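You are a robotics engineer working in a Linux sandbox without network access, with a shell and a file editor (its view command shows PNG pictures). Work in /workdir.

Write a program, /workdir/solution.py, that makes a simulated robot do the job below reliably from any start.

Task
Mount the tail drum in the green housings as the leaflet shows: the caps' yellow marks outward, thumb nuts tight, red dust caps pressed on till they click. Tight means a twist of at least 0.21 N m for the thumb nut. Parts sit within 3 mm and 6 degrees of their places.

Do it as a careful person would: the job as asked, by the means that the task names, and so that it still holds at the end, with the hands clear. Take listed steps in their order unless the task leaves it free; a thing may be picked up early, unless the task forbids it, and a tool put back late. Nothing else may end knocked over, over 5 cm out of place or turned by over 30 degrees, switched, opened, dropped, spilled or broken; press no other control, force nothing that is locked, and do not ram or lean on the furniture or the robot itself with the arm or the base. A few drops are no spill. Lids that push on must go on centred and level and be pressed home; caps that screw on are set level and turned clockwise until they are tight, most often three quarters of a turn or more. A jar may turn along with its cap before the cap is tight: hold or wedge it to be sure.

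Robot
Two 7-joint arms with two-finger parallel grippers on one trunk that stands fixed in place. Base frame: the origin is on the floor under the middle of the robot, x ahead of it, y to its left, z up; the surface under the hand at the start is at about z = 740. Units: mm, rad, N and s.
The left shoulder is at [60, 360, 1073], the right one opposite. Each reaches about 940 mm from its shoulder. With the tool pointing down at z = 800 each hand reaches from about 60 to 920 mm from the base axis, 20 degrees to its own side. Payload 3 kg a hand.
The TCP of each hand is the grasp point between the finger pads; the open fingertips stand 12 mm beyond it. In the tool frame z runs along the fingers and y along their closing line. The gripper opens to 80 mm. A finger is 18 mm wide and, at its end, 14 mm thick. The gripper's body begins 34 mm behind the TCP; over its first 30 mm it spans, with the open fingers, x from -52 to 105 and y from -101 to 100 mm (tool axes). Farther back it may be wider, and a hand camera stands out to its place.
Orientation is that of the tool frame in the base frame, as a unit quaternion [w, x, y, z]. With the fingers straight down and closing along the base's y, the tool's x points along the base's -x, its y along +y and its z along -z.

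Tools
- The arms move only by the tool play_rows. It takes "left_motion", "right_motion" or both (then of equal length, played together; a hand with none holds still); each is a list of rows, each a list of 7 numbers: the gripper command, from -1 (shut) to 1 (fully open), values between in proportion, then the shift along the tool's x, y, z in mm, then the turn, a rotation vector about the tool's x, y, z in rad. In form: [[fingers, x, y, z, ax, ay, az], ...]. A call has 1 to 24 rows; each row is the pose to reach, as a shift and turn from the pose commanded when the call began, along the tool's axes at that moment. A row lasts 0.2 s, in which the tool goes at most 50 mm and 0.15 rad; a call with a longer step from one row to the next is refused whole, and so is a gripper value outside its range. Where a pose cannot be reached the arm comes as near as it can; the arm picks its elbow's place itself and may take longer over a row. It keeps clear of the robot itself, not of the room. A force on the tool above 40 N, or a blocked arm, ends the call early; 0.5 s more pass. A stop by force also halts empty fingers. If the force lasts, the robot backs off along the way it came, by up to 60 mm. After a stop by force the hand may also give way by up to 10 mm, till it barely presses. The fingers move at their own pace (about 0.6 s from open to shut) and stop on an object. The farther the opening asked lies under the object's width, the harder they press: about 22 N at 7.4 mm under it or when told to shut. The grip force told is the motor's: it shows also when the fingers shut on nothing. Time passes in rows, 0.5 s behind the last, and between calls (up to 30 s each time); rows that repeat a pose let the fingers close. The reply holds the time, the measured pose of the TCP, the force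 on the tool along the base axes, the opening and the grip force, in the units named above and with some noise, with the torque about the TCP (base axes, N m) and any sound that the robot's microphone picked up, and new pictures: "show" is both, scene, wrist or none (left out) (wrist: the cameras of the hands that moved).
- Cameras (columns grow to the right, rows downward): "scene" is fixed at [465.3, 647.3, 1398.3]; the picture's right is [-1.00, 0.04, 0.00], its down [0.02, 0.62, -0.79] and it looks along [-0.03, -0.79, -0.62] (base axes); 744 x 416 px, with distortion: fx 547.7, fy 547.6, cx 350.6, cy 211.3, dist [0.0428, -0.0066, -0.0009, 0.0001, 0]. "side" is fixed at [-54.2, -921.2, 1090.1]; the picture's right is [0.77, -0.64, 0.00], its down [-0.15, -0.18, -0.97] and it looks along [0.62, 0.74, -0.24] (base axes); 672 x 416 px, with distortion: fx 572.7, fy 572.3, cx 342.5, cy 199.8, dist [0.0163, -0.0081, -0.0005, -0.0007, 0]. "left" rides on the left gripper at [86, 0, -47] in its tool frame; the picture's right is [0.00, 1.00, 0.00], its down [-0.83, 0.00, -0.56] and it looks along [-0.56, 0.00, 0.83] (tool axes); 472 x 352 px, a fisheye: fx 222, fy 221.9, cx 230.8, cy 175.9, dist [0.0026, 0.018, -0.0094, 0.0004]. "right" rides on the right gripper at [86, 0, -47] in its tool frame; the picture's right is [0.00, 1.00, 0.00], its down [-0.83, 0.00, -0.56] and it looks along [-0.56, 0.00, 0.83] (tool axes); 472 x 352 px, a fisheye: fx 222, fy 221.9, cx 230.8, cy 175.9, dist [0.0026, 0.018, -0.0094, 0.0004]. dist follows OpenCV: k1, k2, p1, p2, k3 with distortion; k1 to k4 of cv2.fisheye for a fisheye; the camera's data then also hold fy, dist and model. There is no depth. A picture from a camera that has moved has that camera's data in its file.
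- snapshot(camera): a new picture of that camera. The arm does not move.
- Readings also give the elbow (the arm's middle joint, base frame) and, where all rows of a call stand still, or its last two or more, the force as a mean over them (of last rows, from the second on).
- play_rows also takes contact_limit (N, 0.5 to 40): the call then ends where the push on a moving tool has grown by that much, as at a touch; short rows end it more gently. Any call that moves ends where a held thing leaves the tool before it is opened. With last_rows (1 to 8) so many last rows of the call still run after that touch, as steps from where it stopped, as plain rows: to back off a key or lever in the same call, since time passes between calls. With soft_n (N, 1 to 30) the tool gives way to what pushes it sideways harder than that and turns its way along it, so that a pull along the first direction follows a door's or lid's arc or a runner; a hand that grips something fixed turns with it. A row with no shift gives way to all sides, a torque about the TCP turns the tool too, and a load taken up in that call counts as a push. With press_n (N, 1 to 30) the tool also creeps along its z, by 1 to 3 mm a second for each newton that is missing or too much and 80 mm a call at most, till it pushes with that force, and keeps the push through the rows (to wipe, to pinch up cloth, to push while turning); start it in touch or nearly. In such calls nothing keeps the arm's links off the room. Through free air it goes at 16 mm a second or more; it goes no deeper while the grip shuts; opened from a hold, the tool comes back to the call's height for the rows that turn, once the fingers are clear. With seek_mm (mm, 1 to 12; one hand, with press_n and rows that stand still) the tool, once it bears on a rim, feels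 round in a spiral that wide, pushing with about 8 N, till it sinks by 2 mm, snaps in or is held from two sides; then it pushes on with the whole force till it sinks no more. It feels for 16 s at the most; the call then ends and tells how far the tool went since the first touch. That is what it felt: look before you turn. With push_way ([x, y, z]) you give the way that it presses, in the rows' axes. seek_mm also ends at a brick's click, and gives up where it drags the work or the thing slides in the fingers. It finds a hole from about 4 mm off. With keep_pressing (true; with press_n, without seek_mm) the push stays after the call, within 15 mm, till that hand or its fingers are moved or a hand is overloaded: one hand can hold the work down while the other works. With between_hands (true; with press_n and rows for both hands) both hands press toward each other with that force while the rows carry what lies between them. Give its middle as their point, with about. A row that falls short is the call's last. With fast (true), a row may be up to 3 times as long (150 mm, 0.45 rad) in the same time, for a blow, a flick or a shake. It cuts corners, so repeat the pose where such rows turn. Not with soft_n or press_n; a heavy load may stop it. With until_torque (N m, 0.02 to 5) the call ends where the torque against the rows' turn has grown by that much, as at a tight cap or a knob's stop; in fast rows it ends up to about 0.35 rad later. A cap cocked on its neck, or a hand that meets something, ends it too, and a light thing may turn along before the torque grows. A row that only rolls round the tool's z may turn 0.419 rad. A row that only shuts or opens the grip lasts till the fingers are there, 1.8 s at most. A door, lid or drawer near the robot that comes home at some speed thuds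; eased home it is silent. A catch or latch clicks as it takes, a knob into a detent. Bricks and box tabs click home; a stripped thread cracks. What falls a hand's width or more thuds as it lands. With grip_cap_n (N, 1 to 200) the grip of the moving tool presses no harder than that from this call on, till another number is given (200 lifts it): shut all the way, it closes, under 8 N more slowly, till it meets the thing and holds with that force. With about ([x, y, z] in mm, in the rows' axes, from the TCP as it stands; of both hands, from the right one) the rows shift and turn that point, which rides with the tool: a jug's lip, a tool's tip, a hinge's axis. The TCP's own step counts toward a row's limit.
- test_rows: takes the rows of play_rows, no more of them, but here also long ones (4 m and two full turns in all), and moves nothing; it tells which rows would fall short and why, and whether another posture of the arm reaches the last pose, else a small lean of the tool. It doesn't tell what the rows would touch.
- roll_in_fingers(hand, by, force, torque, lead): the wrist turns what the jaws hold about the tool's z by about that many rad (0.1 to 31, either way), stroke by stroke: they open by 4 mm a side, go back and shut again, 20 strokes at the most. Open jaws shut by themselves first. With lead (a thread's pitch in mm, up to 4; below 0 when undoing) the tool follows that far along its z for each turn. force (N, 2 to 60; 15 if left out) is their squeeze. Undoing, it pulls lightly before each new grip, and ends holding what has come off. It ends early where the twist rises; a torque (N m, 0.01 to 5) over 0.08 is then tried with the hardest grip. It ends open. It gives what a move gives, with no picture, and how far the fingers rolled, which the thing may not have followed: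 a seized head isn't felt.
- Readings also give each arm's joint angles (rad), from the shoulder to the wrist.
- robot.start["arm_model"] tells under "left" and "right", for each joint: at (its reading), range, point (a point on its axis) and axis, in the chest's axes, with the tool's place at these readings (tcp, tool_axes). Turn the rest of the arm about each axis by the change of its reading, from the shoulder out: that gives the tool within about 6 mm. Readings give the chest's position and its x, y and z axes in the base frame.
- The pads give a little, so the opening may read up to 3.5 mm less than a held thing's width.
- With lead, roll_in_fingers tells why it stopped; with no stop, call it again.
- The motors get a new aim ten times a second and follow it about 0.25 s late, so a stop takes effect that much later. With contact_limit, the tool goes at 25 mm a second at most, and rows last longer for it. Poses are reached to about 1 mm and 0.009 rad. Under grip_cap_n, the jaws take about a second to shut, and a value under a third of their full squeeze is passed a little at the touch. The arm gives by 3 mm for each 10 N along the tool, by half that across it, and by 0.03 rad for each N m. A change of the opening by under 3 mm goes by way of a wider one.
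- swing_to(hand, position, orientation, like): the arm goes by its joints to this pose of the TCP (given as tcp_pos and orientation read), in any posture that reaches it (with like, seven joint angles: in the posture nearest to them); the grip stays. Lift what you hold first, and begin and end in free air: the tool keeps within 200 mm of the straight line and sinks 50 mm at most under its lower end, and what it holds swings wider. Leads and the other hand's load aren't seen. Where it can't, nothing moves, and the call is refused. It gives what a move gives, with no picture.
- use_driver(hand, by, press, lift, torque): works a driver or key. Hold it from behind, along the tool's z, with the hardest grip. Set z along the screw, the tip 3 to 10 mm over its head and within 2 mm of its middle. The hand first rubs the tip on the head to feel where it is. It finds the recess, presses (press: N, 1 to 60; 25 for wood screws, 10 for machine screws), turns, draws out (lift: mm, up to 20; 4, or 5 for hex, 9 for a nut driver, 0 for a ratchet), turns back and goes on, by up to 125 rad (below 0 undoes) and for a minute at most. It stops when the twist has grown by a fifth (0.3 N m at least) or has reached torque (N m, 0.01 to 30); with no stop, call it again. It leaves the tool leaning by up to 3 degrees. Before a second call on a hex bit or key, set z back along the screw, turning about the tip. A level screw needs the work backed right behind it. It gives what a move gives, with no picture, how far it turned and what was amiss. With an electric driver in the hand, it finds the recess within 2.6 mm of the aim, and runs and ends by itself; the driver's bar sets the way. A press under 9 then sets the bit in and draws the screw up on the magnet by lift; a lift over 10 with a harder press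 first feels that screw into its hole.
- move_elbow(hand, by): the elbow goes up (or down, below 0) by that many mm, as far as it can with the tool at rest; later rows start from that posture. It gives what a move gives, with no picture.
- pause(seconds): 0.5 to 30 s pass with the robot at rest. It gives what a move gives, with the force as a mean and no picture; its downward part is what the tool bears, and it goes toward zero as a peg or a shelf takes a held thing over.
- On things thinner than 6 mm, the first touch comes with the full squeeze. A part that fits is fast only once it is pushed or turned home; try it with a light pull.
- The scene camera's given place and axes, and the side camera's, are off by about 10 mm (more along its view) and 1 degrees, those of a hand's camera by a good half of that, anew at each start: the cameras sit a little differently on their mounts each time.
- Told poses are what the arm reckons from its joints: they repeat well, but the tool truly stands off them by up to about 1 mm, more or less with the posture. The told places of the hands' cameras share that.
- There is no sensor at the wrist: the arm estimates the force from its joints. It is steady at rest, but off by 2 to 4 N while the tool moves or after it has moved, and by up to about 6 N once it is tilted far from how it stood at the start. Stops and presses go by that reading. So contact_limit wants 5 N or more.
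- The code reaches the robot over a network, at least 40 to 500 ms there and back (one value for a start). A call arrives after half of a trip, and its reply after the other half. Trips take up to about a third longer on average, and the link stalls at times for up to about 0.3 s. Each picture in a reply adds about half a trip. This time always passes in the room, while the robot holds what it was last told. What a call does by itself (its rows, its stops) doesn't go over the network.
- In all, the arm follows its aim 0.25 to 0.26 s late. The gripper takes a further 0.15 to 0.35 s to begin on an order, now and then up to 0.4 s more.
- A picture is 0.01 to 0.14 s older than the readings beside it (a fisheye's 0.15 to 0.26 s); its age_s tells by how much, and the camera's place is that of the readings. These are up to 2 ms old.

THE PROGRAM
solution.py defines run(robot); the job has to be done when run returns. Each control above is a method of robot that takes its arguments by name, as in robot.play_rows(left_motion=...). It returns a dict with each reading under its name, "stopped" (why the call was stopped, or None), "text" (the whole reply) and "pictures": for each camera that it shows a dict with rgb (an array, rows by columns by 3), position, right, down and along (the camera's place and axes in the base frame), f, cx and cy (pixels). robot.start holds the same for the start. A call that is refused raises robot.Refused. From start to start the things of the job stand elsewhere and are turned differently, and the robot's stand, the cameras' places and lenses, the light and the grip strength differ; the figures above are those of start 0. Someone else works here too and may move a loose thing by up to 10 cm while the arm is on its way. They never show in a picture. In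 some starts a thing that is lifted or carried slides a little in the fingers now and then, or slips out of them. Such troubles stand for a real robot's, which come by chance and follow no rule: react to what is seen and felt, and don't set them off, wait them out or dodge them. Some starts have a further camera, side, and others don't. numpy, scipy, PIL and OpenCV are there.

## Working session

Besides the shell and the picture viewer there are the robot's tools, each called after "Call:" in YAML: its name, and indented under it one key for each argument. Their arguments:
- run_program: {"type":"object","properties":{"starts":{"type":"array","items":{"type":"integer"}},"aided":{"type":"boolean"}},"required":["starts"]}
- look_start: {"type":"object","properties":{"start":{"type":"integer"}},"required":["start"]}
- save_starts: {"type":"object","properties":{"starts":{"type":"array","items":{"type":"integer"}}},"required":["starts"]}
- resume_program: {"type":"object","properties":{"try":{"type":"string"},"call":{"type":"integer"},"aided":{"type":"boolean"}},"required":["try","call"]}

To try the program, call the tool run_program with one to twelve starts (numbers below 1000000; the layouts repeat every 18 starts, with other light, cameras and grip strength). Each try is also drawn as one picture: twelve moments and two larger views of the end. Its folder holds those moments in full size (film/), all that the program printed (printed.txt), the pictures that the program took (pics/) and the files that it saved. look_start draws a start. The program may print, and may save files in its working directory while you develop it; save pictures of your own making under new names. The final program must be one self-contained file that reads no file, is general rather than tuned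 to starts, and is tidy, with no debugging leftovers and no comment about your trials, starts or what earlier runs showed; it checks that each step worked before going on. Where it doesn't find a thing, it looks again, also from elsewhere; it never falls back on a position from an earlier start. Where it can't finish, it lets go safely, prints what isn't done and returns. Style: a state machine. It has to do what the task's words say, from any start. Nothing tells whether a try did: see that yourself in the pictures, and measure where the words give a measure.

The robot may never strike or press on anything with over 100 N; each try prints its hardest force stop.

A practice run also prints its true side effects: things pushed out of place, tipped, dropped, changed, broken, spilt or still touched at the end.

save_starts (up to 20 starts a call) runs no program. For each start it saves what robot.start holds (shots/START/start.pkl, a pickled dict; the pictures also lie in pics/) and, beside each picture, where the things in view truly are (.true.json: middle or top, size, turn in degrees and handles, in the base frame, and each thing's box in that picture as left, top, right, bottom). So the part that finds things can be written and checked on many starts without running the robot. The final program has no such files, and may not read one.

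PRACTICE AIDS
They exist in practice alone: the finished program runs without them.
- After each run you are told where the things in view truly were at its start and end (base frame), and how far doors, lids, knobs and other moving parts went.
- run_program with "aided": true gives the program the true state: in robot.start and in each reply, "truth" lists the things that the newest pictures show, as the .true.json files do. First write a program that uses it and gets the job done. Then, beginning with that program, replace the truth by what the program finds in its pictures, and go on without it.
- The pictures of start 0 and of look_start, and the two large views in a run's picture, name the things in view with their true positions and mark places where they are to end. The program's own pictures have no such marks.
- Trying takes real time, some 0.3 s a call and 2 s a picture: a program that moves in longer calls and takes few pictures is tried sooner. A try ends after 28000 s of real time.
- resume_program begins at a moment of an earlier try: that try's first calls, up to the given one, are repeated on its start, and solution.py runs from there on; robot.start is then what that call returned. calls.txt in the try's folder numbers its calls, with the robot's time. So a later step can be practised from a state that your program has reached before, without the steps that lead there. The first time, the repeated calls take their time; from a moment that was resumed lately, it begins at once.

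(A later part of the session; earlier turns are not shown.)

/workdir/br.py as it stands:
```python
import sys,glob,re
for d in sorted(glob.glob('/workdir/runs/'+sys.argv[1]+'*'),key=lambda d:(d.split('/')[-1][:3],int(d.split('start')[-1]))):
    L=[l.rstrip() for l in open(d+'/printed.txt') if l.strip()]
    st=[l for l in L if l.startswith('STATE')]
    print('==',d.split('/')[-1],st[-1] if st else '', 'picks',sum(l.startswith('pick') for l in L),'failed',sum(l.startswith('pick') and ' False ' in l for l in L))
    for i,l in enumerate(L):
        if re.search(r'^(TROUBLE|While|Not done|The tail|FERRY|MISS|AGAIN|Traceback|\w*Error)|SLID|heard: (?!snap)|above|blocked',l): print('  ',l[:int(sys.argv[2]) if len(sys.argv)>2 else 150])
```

Call:
run_program:
  starts: [0,3,5,8,15]
  aided: true

```text
start 0: the program ran to its end; ended at 710 s after 360 calls; force stops 0; side effects: none; picture: runs/021_start0/film.png
truly, at the start (base frame, mm): tail drum middle [415.0, -58.0, 786.0], turned -93.0 degrees; drum shaft middle [408.0, -218.0, 768.0], turned -93.0 degrees; brass spacer middle [476.0, 193.0, 753.0], turned -19.0 degrees; ball bearing middle [320.0, -119.0, 760.0], turned 147.0 degrees; end disc middle [396.0, 107.0, 780.0], turned -85.0 degrees; housing cap middle [602.0, 172.0, 763.0], turned 97.0 degrees; brass spacer middle [603.0, -478.0, 753.0], turned 124.0 degrees; ball bearing middle [497.0, -475.0, 760.0], turned -78.0 degrees; end disc middle [383.0, -445.0, 780.0], turned -77.0 degrees; housing cap middle [700.0, -442.0, 763.0], turned 166.0 degrees; dust cap middle [326.0, 173.0, 748.0], turned 107.0 degrees; thumb nut middle [426.0, 36.0, 747.0], turned -176.0 degrees; thumb nut middle [588.0, 34.0, 747.0], turned -27.0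 degrees; dust cap middle [669.0, -208.0, 748.0], turned -77.0 degrees; thumb nut middle [556.0, -302.0, 747.0], turned -168.0 degrees; thumb nut middle [490.0, -380.0, 747.0], turned 74.0 degrees
truly, at the end (base frame, mm): tail drum middle [560.0, -130.0, 783.0], turned -90.0 degrees; drum shaft middle [560.0, -129.0, 783.0], turned 90.0 degrees; brass spacer middle [560.0, -79.0, 783.0], turned 90.0 degrees; ball bearing middle [560.0, -59.0, 784.0], turned -90.0 degrees; end disc middle [560.0, -46.0, 783.0], turned -90.0 degrees; housing cap middle [602.0, 172.0, 763.0], turned 97.0 degrees; brass spacer middle [560.0, -181.0, 783.0], turned -90.0 degrees; ball bearing middle [560.0, -201.0, 784.0], turned 90.0 degrees; end disc middle [560.0, -213.0, 784.0], turned -90.0 degrees; housing cap middle [700.0, -442.0, 763.0], turned 166.0 degrees; dust cap middle [326.0, 173.0, 748.0], turned 107.0 degrees; thumb nut middle [426.0, 36.0, 747.0], turned -176.0 degrees; thumb nut middle [588.0, 34.0, 747.0], turned -27.0 degrees; dust cap middle [669.0, -208.0, 748.0], turned -77.0 degrees; thumb nut middle [556.0, -302.0, 747.0], turned -168.0 degrees; thumb nut middle [490.0, -380.0, 747.0], turned 74.0 degrees

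start 3: the program ran to its end; ended at 686 s after 390 calls; force stops 0; side effects: tail drum is still touched; picture: runs/021_start3/film.png
truly, at the start (base frame, mm): tail drum middle [558.0, 420.0, 768.0], turned 172.0 degrees; drum shaft middle [319.0, 9.0, 768.0], turned -82.0 degrees; brass spacer middle [622.0, 292.0, 753.0], turned -84.0 degrees; ball bearing middle [471.0, 337.0, 751.0], turned 1.0 degrees; end disc middle [439.0, 262.0, 780.0], turned -89.0 degrees; housing cap middle [514.0, 299.0, 763.0], turned 176.0 degrees; brass spacer middle [733.0, -204.0, 753.0], turned 4.0 degrees; ball bearing middle [419.0, -167.0, 760.0], turned 65.0 degrees; end disc middle [330.0, -279.0, 780.0], turned -100.0 degrees; housing cap middle [538.0, -214.0, 763.0], turned -17.0 degrees; dust cap middle [460.0, 215.0, 748.0], turned 176.0 degrees; thumb nut middle [337.0, 273.0, 747.0], turned 2.0 degrees; thumb nut middle [641.0, 162.0, 747.0], turned 24.0 degrees; dust cap middle [754.0, -196.0, 748.0], turned -139.0 degrees; thumb nut middle [440.0, -236.0, 747.0], turned -2.0 degrees; thumb nut middle [640.0, 49.0, 747.0], turned -61.0 degrees
truly, at the end (base frame, mm): tail drum middle [568.0, 278.0, 925.0], turned 112.0 degrees; drum shaft middle [567.0, 280.0, 925.0], turned 112.0 degrees; brass spacer middle [587.0, 231.0, 925.0], turned 112.0 degrees; ball bearing middle [453.0, -329.0, 747.0], turned -63.0 degrees; end disc middle [439.0, 262.0, 780.0], turned -89.0 degrees; housing cap middle [514.0, 299.0, 763.0], turned 176.0 degrees; brass spacer middle [548.0, 328.0, 924.0], turned -68.0 degrees; ball bearing middle [417.0, 220.0, 747.0], turned 89.0 degrees; end disc middle [330.0, -279.0, 780.0], turned -100.0 degrees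; housing cap middle [538.0, -214.0, 763.0], turned -17.0 degrees; dust cap middle [460.0, 215.0, 748.0], turned 176.0 degrees; thumb nut middle [337.0, 273.0, 747.0], turned 2.0 degrees; thumb nut middle [641.0, 162.0, 747.0], turned 24.0 degrees; dust cap middle [754.0, -196.0, 748.0], turned -139.0 degrees; thumb nut middle [440.0, -236.0, 747.0], turned -2.0 degrees; thumb nut middle [640.0, 49.0, 747.0], turned -61.0 degrees

start 5: the program ran to its end; ended at 954 s after 593 calls; force stops 1, the hardest at 40 N; side effects: none; picture: runs/021_start5/film.png
truly, at the start (base frame, mm): tail drum middle [531.0, 256.0, 768.0], turned -23.0 degrees; drum shaft middle [369.0, -44.0, 768.0], turned -94.0 degrees; brass spacer middle [416.0, 201.0, 753.0], turned -119.0 degrees; ball bearing middle [456.0, 111.0, 760.0], turned -12.0 degrees; end disc middle [410.0, 245.0, 780.0], turned -90.0 degrees; housing cap middle [640.0, 218.0, 763.0], turned 170.0 degrees; brass spacer middle [687.0, -182.0, 753.0], turned 75.0 degrees; ball bearing middle [354.0, -386.0, 760.0], turned -54.0 degrees; end disc middle [419.0, -295.0, 780.0], turned -96.0 degrees; housing cap middle [526.0, -195.0, 763.0], turned 159.0 degrees; dust cap middle [483.0, 222.0, 748.0], turned -114.0 degrees; thumb nut middle [347.0, 377.0, 747.0], turned -33.0 degrees; thumb nut middle [672.0, 7.0, 747.0], turned -60.0 degrees; dust cap middle [623.0, -177.0, 748.0], turned 131.0 degrees; thumb nut middle [612.0, -254.0, 747.0], turned -85.0 degrees; thumb nut middle [690.0, -112.0, 747.0], turned 178.0 degrees
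truly, at the end (base frame, mm): tail drum middle [560.0, 18.0, 782.0], turned -90.0 degrees; drum shaft middle [560.0, 21.0, 783.0], turned 90.0 degrees; brass spacer middle [560.0, -34.0, 783.0], turned 90.0 degrees; ball bearing middle [657.0, -151.0, 747.0], turned -108.0 degrees; end disc middle [560.0, 103.0, 784.0], turned -90.0 degrees; housing cap middle [640.0, 218.0, 763.0], turned 170.0 degrees; brass spacer middle [560.0, 69.0, 783.0], turned -90.0 degrees; ball bearing middle [560.0, 91.0, 784.0], turned 90.0 degrees; end disc middle [419.0, -295.0, 780.0], turned -96.0 degrees; housing cap middle [526.0, -195.0, 763.0], turned 159.0 degrees; dust cap middle [483.0, 222.0, 748.0], turned -114.0 degrees; thumb nut middle [347.0, 377.0, 747.0], turned -33.0 degrees; thumb nut middle [672.0, 7.0, 747.0], turned -60.0 degrees; dust cap middle [631.0, -196.0, 748.0], turned 47.0 degrees; thumb nut middle [612.0, -254.0, 747.0], turned -85.0 degrees; thumb nut middle [690.0, -112.0, 747.0], turned 178.0 degrees

start 8: the program ran to its end; ended at 704 s after 383 calls; force stops 0; side effects: none; picture: runs/021_start8/film.png
truly, at the start (base frame, mm): tail drum middle [583.0, 290.0, 768.0], turned -73.0 degrees; drum shaft middle [414.0, -109.0, 768.0], turned -91.0 degrees; brass spacer middle [687.0, 126.0, 753.0], turned 37.0 degrees; ball bearing middle [360.0, 265.0, 760.0], turned 16.0 degrees; end disc middle [410.0, 195.0, 780.0], turned -90.0 degrees; housing cap middle [519.0, 181.0, 763.0], turned 96.0 degrees; brass spacer middle [351.0, -221.0, 753.0], turned 51.0 degrees; ball bearing middle [342.0, -143.0, 760.0], turned 172.0 degrees; end disc middle [410.0, -339.0, 780.0], turned -90.0 degrees; housing cap middle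 [602.0, -198.0, 763.0], turned -106.0 degrees; dust cap middle [450.0, 125.0, 748.0], turned 107.0 degrees; thumb nut middle [673.0, 194.0, 747.0], turned 20.0 degrees; thumb nut middle [505.0, 274.0, 747.0], turned -14.0 degrees; dust cap middle [668.0, -30.0, 748.0], turned 56.0 degrees; thumb nut middle [436.0, -397.0, 747.0], turned 150.0 degrees; thumb nut middle [513.0, -303.0, 747.0], turned 144.0 degrees
truly, at the end (base frame, mm): tail drum middle [560.0, -30.0, 783.0], turned -90.0 degrees; drum shaft middle [560.0, -29.0, 783.0], turned 90.0 degrees; brass spacer middle [560.0, 21.0, 783.0], turned -90.0 degrees; ball bearing middle [560.0, -101.0, 784.0], turned -90.0 degrees; end disc middle [560.0, 54.0, 784.0], turned -90.0 degrees; housing cap middle [519.0, 181.0, 763.0], turned 96.0 degrees; brass spacer middle [560.0, -81.0, 783.0], turned -90.0 degrees; ball bearing middle [560.0, 41.0, 784.0], turned -90.0 degrees; end disc middle [560.0, -113.0, 784.0], turned -90.0 degrees; housing cap middle [602.0, -198.0, 763.0], turned -106.0 degrees; dust cap middle [450.0, 125.0, 748.0], turned 107.0 degrees; thumb nut middle [673.0, 194.0, 747.0], turned 20.0 degrees; thumb nut middle [505.0, 274.0, 747.0], turned -14.0 degrees; dust cap middle [668.0, -30.0, 748.0], turned 56.0 degrees; thumb nut middle [436.0, -397.0, 747.0], turned 150.0 degrees; thumb nut middle [513.0, -303.0, 747.0], turned 144.0 degrees

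start 15: the program ran to its end; ended at 329 s after 128 calls; force stops 0; side effects: tail drum is still touched; picture: runs/021_start15/film.png
truly, at the start (base frame, mm): tail drum middle [551.0, 322.0, 768.0], turned -71.0 degrees; drum shaft middle [337.0, -3.0, 768.0], turned -78.0 degrees; brass spacer middle [283.0, 304.0, 753.0], turned 82.0 degrees; ball bearing middle [481.0, 291.0, 760.0], turned -146.0 degrees; end disc middle [372.0, 253.0, 780.0], turned -93.0 degrees; housing cap middle [574.0, 232.0, 763.0], turned -83.0 degrees; brass spacer middle [459.0, -297.0, 753.0], turned 52.0 degrees; ball bearing middle [462.0, -173.0, 760.0], turned -174.0 degrees; end disc middle [351.0, -256.0, 780.0], turned -71.0 degrees; housing cap middle [622.0, -238.0, 763.0], turned 111.0 degrees; dust cap middle [535.0, 430.0, 748.0], turned -71.0 degrees; thumb nut middle [339.0, 467.0, 747.0], turned -176.0 degrees; thumb nut middle [445.0, 265.0, 747.0], turned -63.0 degrees; dust cap middle [410.0, -38.0, 748.0], turned -43.0 degrees; thumb nut middle [510.0, -102.0, 747.0], turned 137.0 degrees; thumb nut middle [614.0, -146.0, 747.0], turned 95.0 degrees
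truly, at the end (base frame, mm): tail drum middle [511.0, 524.0, 984.0], turned 1.0 degrees; drum shaft middle [502.0, 524.0, 983.0], turned -179.0 degrees; brass spacer middle [283.0, 304.0, 753.0], turned 82.0 degrees; ball bearing middle [499.0, -244.0, 760.0], turned -147.0 degrees; end disc middle [372.0, 253.0, 780.0], turned -93.0 degrees; housing cap middle [574.0, 232.0, 763.0], turned -83.0 degrees; brass spacer middle [562.0, 524.0, 983.0], turned 1.0 degrees; ball bearing middle [462.0, -173.0, 760.0], turned -174.0 degrees; end disc middle [351.0, -256.0, 780.0], turned -71.0 degrees; housing cap middle [622.0, -238.0, 763.0], turned 111.0 degrees; dust cap middle [535.0, 430.0, 748.0], turned -71.0 degrees; thumb nut middle [339.0, 467.0, 747.0], turned -176.0 degrees; thumb nut middle [445.0, 265.0, 747.0], turned -63.0 degrees; dust cap middle [410.0, -38.0, 748.0], turned -43.0 degrees; thumb nut middle [510.0, -102.0, 747.0], turned 137.0 degrees; thumb nut middle [614.0, -146.0, 747.0], turned 95.0 degrees
```

```bash
cd /workdir; for s in 0 8 5 3; do echo == $s; grep SCAN runs/021_start$s/printed.txt | cut -c1-130; done; python br.py 021 140 | grep -v "lip\."
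```

```text
== 0
SCAN -1 (0, 0) 0.0 0.0 0.0 depth 19.2 axis [510.34  -3.72 986.6 ] err [-0.93  2.16]
SCAN -1 (0, 0.8) 0.0 0.0 0.0 depth 18.8 axis [511.05  -4.21 986.22] err [-0.43  1.6 ]
SCAN -1 (0, -0.8) 0.0 0.0 0.0 depth 18.3 axis [510.46  -2.82 986.3 ] err [-0.17  1.77]
SCAN -1 (0, 1.6) 0.0 0.0 0.0 depth 18.8 axis [510.68  -5.18 986.26] err [0.31 1.35]
SCAN -1 (0, -1.6) 0.0 None None depth 18.9 axis [510.88  -1.81 986.31] err [-0.17  1.53]
SCAN -1 (0.8, 0) -0.25 0.0 0.0 depth 19.2 axis [510.8  -3.6 987.2] err [-0.38  1.68]
SCAN -1 (-0.8, 0) -0.25 0.0 0.0 depth 18.1 axis [510.58  -3.62 985.47] err [-0.15  2.  ]
SCAN -1 (1.6, 0) 0.0 0.0 0.0 depth 18.7 axis [510.65  -3.6  987.97] err [-0.75  1.53]
SCAN -1 (-1.6, 0) 0.0 0.0 0.0 depth 19.5 axis [510.44  -3.77 984.71] err [0.55 2.01]
SCAN 1 (0, 0) 0.0 0.0 0.0 depth 9.2 axis [510.03  -3.12 985.92] err [-0.16  1.78]
SCAN 1 (0, 0.8) 0.0 0.0 0.0 depth 9.3 axis [509.67  -4.12 985.95] err [-0.21  1.03]
SCAN 1 (0, -0.8) 0.0 None 0.0 depth 9.6 axis [510.    -2.32 985.57] err [0.02 1.52]
SCAN 1 (0, 1.6) 0.0 0.0 0.0 depth 9.3 axis [509.83  -4.9  985.93] err [-0.51  1.1 ]
SCAN 1 (0, -1.6) 0.0 None 0.0 depth 8.9 axis [509.2   -2.03 985.76] err [-0.17  1.72]
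SCAN 1 (0.8, 0) 0.0 -0.25 None depth 8.9 axis [509.62  -3.46 986.61] err [-0.02  1.29]
SCAN 1 (-0.8, 0) 0.0 0.0 0.0 depth 8.8 axis [509.76  -3.38 984.71] err [-0.15  1.95]
SCAN 1 (1.6, 0) 0.0 -0.25 None depth 9.5 axis [509.21  -3.76 987.1 ] err [-0.14  1.15]
SCAN 1 (-1.6, 0) 0.0 0.0 0.0 depth 9.4 axis [510.    -3.53 984.03] err [0.61 0.89]
== 8
SCAN -1 (0, 0) 0.0 0.0 0.0 depth 18.1 axis [509.46  -2.4  984.75] err [-1.2  -0.04]
SCAN -1 (0, 0.8) 0.0 0.0 0.0 depth 18.3 axis [509.7   -2.95 985.14] err [-0.73 -0.02]
SCAN -1 (0, -0.8) 0.0 0.25 0.0 depth 18.4 axis [510.11  -1.11 984.99] err [-1.66  0.2 ]
SCAN -1 (0, 1.6) 0.0 0.0 0.0 depth 18.7 axis [509.78  -3.42 985.07] err [-0.87 -0.52]
SCAN -1 (0, -1.6) 0.0 0.25 0.25 depth 19.1 axis [510.22  -0.68 985.16] err [-0.99  0.19]
SCAN -1 (0.8, 0) -0.25 0.0 0.0 depth 18.4 axis [509.93  -2.23 985.91] err [-1.   -0.22]
SCAN -1 (-0.8, 0) -0.25 0.0 0.0 depth 18.3 axis [509.86  -2.49 984.25] err [-1.05  0.26]
SCAN -1 (1.6, 0) -0.25 0.0 0.0 depth 17.9 axis [510.34  -2.2  986.53] err [-1.47  0.4 ]
SCAN -1 (-1.6, 0) 0.0 0.0 0.0 depth 18.3 axis [510.23  -2.03 983.47] err [-0.7  -0.49]
SCAN 1 (0, 0) 0.0 0.0 0.0 depth 9.2 axis [509.39  -1.98 985.12] err [-0.6   0.27]
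SCAN 1 (0, 0.8) 0.0 -0.25 0.0 depth 9.6 axis [509.21  -2.27 985.95] err [-1.28 -0.31]
SCAN 1 (0, -0.8) 0.0 0.0 0.0 depth 9.4 axis [509.19  -1.28 985.19] err [-1.4   1.14]
SCAN 1 (0, 1.6) 0.0 0.0 0.0 depth 9.8 axis [509.13  -3.53 985.42] err [-1.39 -0.37]
SCAN 1 (0, -1.6) 0.0 -0.25 0.0 depth 9.9 axis [508.72  -0.52 985.36] err [-0.75  0.58]
SCAN 1 (0.8, 0) 0.0 0.0 0.0 depth 9.4 axis [509.27  -1.9  985.83] err [-1.53  0.44]
SCAN 1 (-0.8, 0) 0.0 0.0 0.0 depth 9.1 axis [508.98  -2.09 984.48] err [-1.07  0.11]
SCAN 1 (1.6, 0) 0.0 -0.25 0.0 depth 9.2 axis [509.03  -1.73 986.6 ] err [-1.79  0.24]
SCAN 1 (-1.6, 0) 0.0 0.0 0.0 depth 9.7 axis [509.3   -1.44 983.11] err [-0.    0.46]
== 5
SCAN -1 (0, 0) 0.0 0.0 0.0 depth 19.2 axis [508.67  -2.45 984.92] err [-1.27 -0.15]
SCAN -1 (0, 0.8) 0.0 1.75 0.0 depth 18.9 axis [508.54  -2.99 984.76] err [-0.88 -0.86]
SCAN -1 (0, -0.8) 0.0 0.0 0.0 depth 19.0 axis [508.55  -1.6  984.89] err [-1.34 -0.31]
SCAN -1 (0, 1.6) 0.0 -0.25 -0.25 depth 18.9 axis [508.83  -4.03 984.68] err [-0.75 -0.41]
SCAN -1 (0, -1.6) 0.25 0.25 0.25 depth 18.9 axis [508.41  -0.96 984.77] err [-1.08 -0.02]
SCAN -1 (0.8, 0) 0.0 0.0 0.0 depth 19.4 axis [508.56  -2.63 985.64] err [-0.63 -0.71]
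SCAN -1 (-0.8, 0) 0.0 0.0 0.0 depth 19.0 axis [509.02  -2.06 983.91] err [-0.67  0.12]
SCAN -1 (1.6, 0) 0.0 0.25 0.0 depth 19.9 axis [508.78  -2.24 986.26] err [-1.18 -0.47]
SCAN -1 (-1.6, 0) 0.0 0.0 0.0 depth 18.8 axis [508.41  -2.67 983.37] err [-0.78 -0.72]
SCAN -1 (0, 0) 0.0 2.25 0.0 depth 18.8 axis [508.78  -2.44 984.96] err [-1.14 -0.91]
SCAN -1 (0, 0.8) 0.0 0.0 0.0 depth 18.8 axis [508.4   -3.44 984.89] err [-1.25 -0.15]
SCAN -1 (0, -0.8) 0.0 1.5 0.0 depth 18.9 axis [508.52  -1.89 984.98] err [-0.63 -0.33]
SCAN -1 (0, 1.6) 0.0 0.0 0.0 depth 18.9 axis [508.75  -4.25 984.85] err [-0.86 -0.64]
SCAN -1 (0, -1.6) 0.0 2.5 0.25 depth 18.9 axis [509.56  -0.6  984.94] err [-1.41 -0.02]
SCAN -1 (0.8, 0) -0.25 2.0 0.0 depth 19.6 axis [508.3   -2.41 985.76] err [-1.8  -0.56]
SCAN -1 (-0.8, 0) -0.25 0.0 0.0 depth 19.2 axis [508.63  -2.21 984.34] err [-0.59 -0.45]
SCAN -1 (1.6, 0) -0.25 -0.25 0.0 depth 18.9 axis [508.66  -2.41 986.58] err [-1.69  0.04]
SCAN -1 (-1.6, 0) -0.25 0.0 0.0 depth 19.0 axis [508.25  -2.43 983.37] err [-0.93 -0.84]
SCAN 1 (0, 0) 0.0 0.25 0.0 depth 9.6 axis [509.22  -2.43 984.44] err [-1.1   0.47]
SCAN 1 (0, 0.8) 0.0 0.25 0.0 depth 9.4 axis [508.09  -2.16 984.52] err [-0.73  0.22]
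SCAN 1 (0, -0.8) 0.0 None 0.0 depth 9.3 axis [508.91  -1.38 985.5 ] err [-0.27 -0.06]
SCAN 1 (0, 1.6) 0.0 0.25 0.0 depth 8.7 axis [507.96  -2.79 984.34] err [-1.19 -0.23]
SCAN 1 (0, -1.6) -1.0 0.0 0.0 depth 8.3 axis [509.08  -0.61 984.08] err [-1.11  0.46]
SCAN 1 (0.8, 0) 0.0 -1.25 -1.25 depth 9.3 axis [508.07  -1.9  985.92] err [-1.2  -0.51]
SCAN 1 (-0.8, 0) 1.5 0.0 1.0 depth 8.2 axis [507.84  -1.14 983.78] err [-1.15 -0.42]
SCAN 1 (1.6, 0) -1.0 None 0.0 depth 9.3 axis [507.98  -1.5  985.8 ] err [-0.96 -0.41]
SCAN 1 (-1.6, 0) 0.25 -1.0 0.0 depth 8.5 axis [507.99  -1.52 982.24] err [ 0.07 -0.3 ]
== 3
SCAN -1 (0, 0) 0.0 0.25 0.0 depth 19.4 axis [511.85  -0.19 987.06] err [-0.58  2.02]
SCAN -1 (0, 0.8) 0.0 0.0 0.0 depth 18.8 axis [512.24  -0.5  986.9 ] err [-0.7   1.57]
SCAN -1 (0, -0.8) None 0.0 0.0 depth 18.7 axis [512.42   0.68 986.94] err [-0.74  1.9 ]
SCAN -1 (0, 1.6) 0.0 0.25 0.25 depth 18.2 axis [512.46  -1.52 986.76] err [-0.64  1.62]
SCAN -1 (0, -1.6) None 0.0 0.0 depth 18.4 axis [512.28   1.55 986.63] err [-0.37  2.15]
SCAN -1 (0.8, 0) -0.25 0.0 0.0 depth 18.4 axis [511.8   -0.26 987.57] err [-0.71  1.39]
SCAN -1 (-0.8, 0) 0.0 0.0 0.0 depth 18.5 axis [512.52   0.31 985.87] err [-0.03  1.63]
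SCAN -1 (1.6, 0) 0.0 0.0 0.0 depth 19.1 axis [512.24   0.04 988.29] err [-0.68  1.61]
SCAN -1 (-1.6, 0) None 0.0 0.0 depth 18.5 axis [512.2   -0.09 985.1 ] err [0.11 1.42]
SCAN -1 (0, 0) 0.0 0.0 0.0 depth 18.5 axis [511.63  -0.49 986.78] err [-0.72  1.76]
SCAN -1 (0, 0.8) 0.0 0.0 0.0 depth 18.2 axis [512.01  -0.69 986.73] err [-0.69  1.02]
SCAN -1 (0, -0.8) None 0.25 0.25 depth 18.2 axis [512.55   1.13 986.72] err [-0.46  1.58]
SCAN -1 (0, 1.6) 0.0 0.0 0.0 depth 18.4 axis [512.15  -1.41 986.8 ] err [-0.99  1.32]
SCAN -1 (0, -1.6) None 0.0 0.0 depth 17.6 axis [512.47   1.76 986.69] err [-0.48  2.45]
SCAN -1 (0.8, 0) 0.0 0.0 0.0 depth 18.0 axis [512.27   0.15 987.44] err [-0.16  1.23]
SCAN -1 (-0.8, 0) None 0.0 0.0 depth 19.4 axis [512.53   0.31 985.87] err [-0.07  1.35]
SCAN -1 (1.6, 0) 0.0 0.0 0.0 depth 18.8 axis [512.27   0.   988.22] err [-0.72  1.31]
SCAN -1 (-1.6, 0) 0.0 0.0 0.0 depth 19.2 axis [511.97  -0.19 985.26] err [0.5  2.08]
== 021_start0 STATE DISCS t666 call 340 picks 9 failed 1
   AGAIN spacer [475.74 193.3  752.92] -> (array([508.52, 151.08, 753.09]), array([ 0.01,  1.  , -0.  ]), 0.55)
== 021_start3 STATE FINISH t664 call 380 picks 12 failed 4
   FERRY put down spacer [ 490.42 -161.09  752.61]
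      hold v31 bearing SLID [-3.13  0.   10.5 ] firm [ 0.07 -0.85 -0.58] free [ 0.11 -0.87 -0.6 ] ax [-8.65 -0.   -1.59] 0.48
   FERRY put down bearing [ 633.28 -136.29  748.83]
   MISS bearing 1
   AGAIN bearing [ 633.28 -136.29  748.83] -> (array([ 637.37, -136.28,  747.  ]), array([-0., -0.,  1.]), 0.72)
   TROUBLE While putting on the spacers and bearings: the right hand did not get to where it was sent. t532 call 324 views 198
   TROUBLE While putting on the spacers and bearings: the right hand did not get to where it was sent. t567 call 340 views 206
   TROUBLE While putting on the spacers and bearings: the right hand did not get to where it was sent. t602 call 355 views 214
   TROUBLE While putting on the spacers and bearings: the right hand did not get to where it was sent. t638 call 370 views 222
      [380 t664] play_rows stopped in row 3 (right hand): the arm was blocked ['left hand out of reach, approached as far as the arm can: row 3
   TROUBLE While putting on the spacers and bearings: a move was stopped in row 3 (right hand): the arm was blocked; the commanded pose is now 
   Not done: putting on the spacers and bearings; setting the drum into the housings; fitting the end discs; fitting the caps; fitting and tigh
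      [381 t669] play_rows  ['heard: thud']
   FERRY put down bearing [ 453.09 -328.13  746.11]
   TROUBLE While letting go and clearing the hands: the left hand did not get to where it was sent. t686 call 390 views 229
== 021_start5 STATE FINISH t948 call 589 picks 20 failed 12
   FERRY put down spacer [ 349.17 -250.45  753.67]
   TROUBLE While putting on the spacers and bearings: a move was stopped in row 1 (right hand): the force on the tool passed its limit at 40 N 
   TROUBLE While putting on the spacers and bearings: no spacer could be taken. t243 call 117 views 72
   MISS bearing 1
   Not done: fitting the end discs; fitting the caps; fitting and tightening the thumb nuts; pressing on the dust caps; the last look at the wo
== 021_start8 STATE DISCS t663 call 365 picks 16 failed 6
   FERRY put down spacer [ 493.07 -251.31  753.42]
   FERRY put down bearing [695.55  25.22 759.94]
== 021_start15 STATE FINISH t321 call 123 picks 4 failed 0
   TROUBLE While taking up the drum: the left hand did not get to where it was sent. t54 call 16 views 27
   TROUBLE While taking up the drum: the left hand did not get to where it was sent. t75 call 22 views 36
   FERRY put down bearing [ 500.89 -246.77  760.26]
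   TROUBLE While putting on the spacers and bearings: the right hand did not get to where it was sent. t227 call 88 views 69
   TROUBLE While putting on the spacers and bearings: the right hand did not get to where it was sent. t253 call 97 views 75
   TROUBLE While putting on the spacers and bearings: the right hand did not get to where it was sent. t276 call 106 views 81
   TROUBLE While putting on the spacers and bearings: the right hand did not get to where it was sent. t297 call 114 views 87
   TROUBLE While putting on the spacers and bearings: the right hand did not get to where it was sent. t321 call 123 views 93
   Not done: putting on the spacers and bearings; setting the drum into the housings; fitting the end discs; fitting the caps; fitting and tigh
   TROUBLE While letting go and clearing the hands: the left hand did not get to where it was sent. t329 call 128 views 94
```

```bash
cd /workdir; ls; wc -l src/*.py; cat build.py; cat br.py; cat ed.py
```

```text
ba0.py
base0.py
br.py
build.py
cal1.py
dev.py
dv.py
dv2.py
e1.py
ed.py
exp0.py
exp1.py
exp2.py
exp3.py
exp4.py
exp5.py
hook.py
lay.py
lay2.py
m1.py
m2.py
m3.py
m4.py
m5.py
m6.py
m7.py
mont.py
ortho.py
pics
plan.py
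q.py
runs
s1.py
s2.py
s3.py
sh.py
shots
showlog.py
solution.py
src
src_bak1
src_bak2
start0
td.py
td.sh
tg.py
v
vis0.py
  200 src/a_vision.py
  183 src/b_shapes.py
   74 src/c_parts.py
   88 src/d_calib.py
  197 src/e_find.py
  226 src/f_arm.py
  172 src/g_bench.py
  200 src/h_hands.py
  206 src/i_drum.py
  262 src/j_mount.py
  197 src/k_job.py
 2005 total
import glob,sys
# build.py [extra dev files...]  -> solution.py ; 'final' leaves the dev hooks out
args=sys.argv[1:]
upto='z'
if args and len(args[0])==1: upto=args.pop(0)
s=''.join(open(f).read() for f in sorted(glob.glob('/workdir/src/*.py')) if f.split('/')[-1][0]<=upto)
for a in args: s+='\n\n'+open(a).read()
open('/workdir/solution.py','w').write(s); compile(s,'solution.py','exec'); print(len(s.splitlines()),'lines')
import sys,glob,re
for d in sorted(glob.glob('/workdir/runs/'+sys.argv[1]+'*'),key=lambda d:(d.split('/')[-1][:3],int(d.split('start')[-1]))):
    L=[l.rstrip() for l in open(d+'/printed.txt') if l.strip()]
    st=[l for l in L if l.startswith('STATE')]
    print('==',d.split('/')[-1],st[-1] if st else '', 'picks',sum(l.startswith('pick') for l in L),'failed',sum(l.startswith('pick') and ' False ' in l for l in L))
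    for i,l in enumerate(L):
        if re.search(r'^(TROUBLE|While|Not done|The tail|FERRY|MISS|AGAIN|Traceback|\w*Error)|SLID|heard: (?!snap)|above|blocked',l): print('  ',l[:int(sys.argv[2]) if len(sys.argv)>2 else 150])
def rep(f,a,b,n=1):
    p='/workdir/src/'+f if not f.endswith('.py') or '/' not in f and f[1]=='_' else f
    s=open(p).read()
    assert s.count(a)>=1, ('missing',a[:80])
    assert n==0 or s.count(a)==n, ('count',s.count(a),a[:80])
    open(p,'w').write(s.replace(a,b))
def cut(f,a,b,new):
    """replace from the start of a up to (not including) b"""
    p='/workdir/src/'+f; s=open(p).read(); i=s.index(a); j=s.index(b,i+1) if b else len(s)
    open(p,'w').write(s[:i]+new+s[j:])
```

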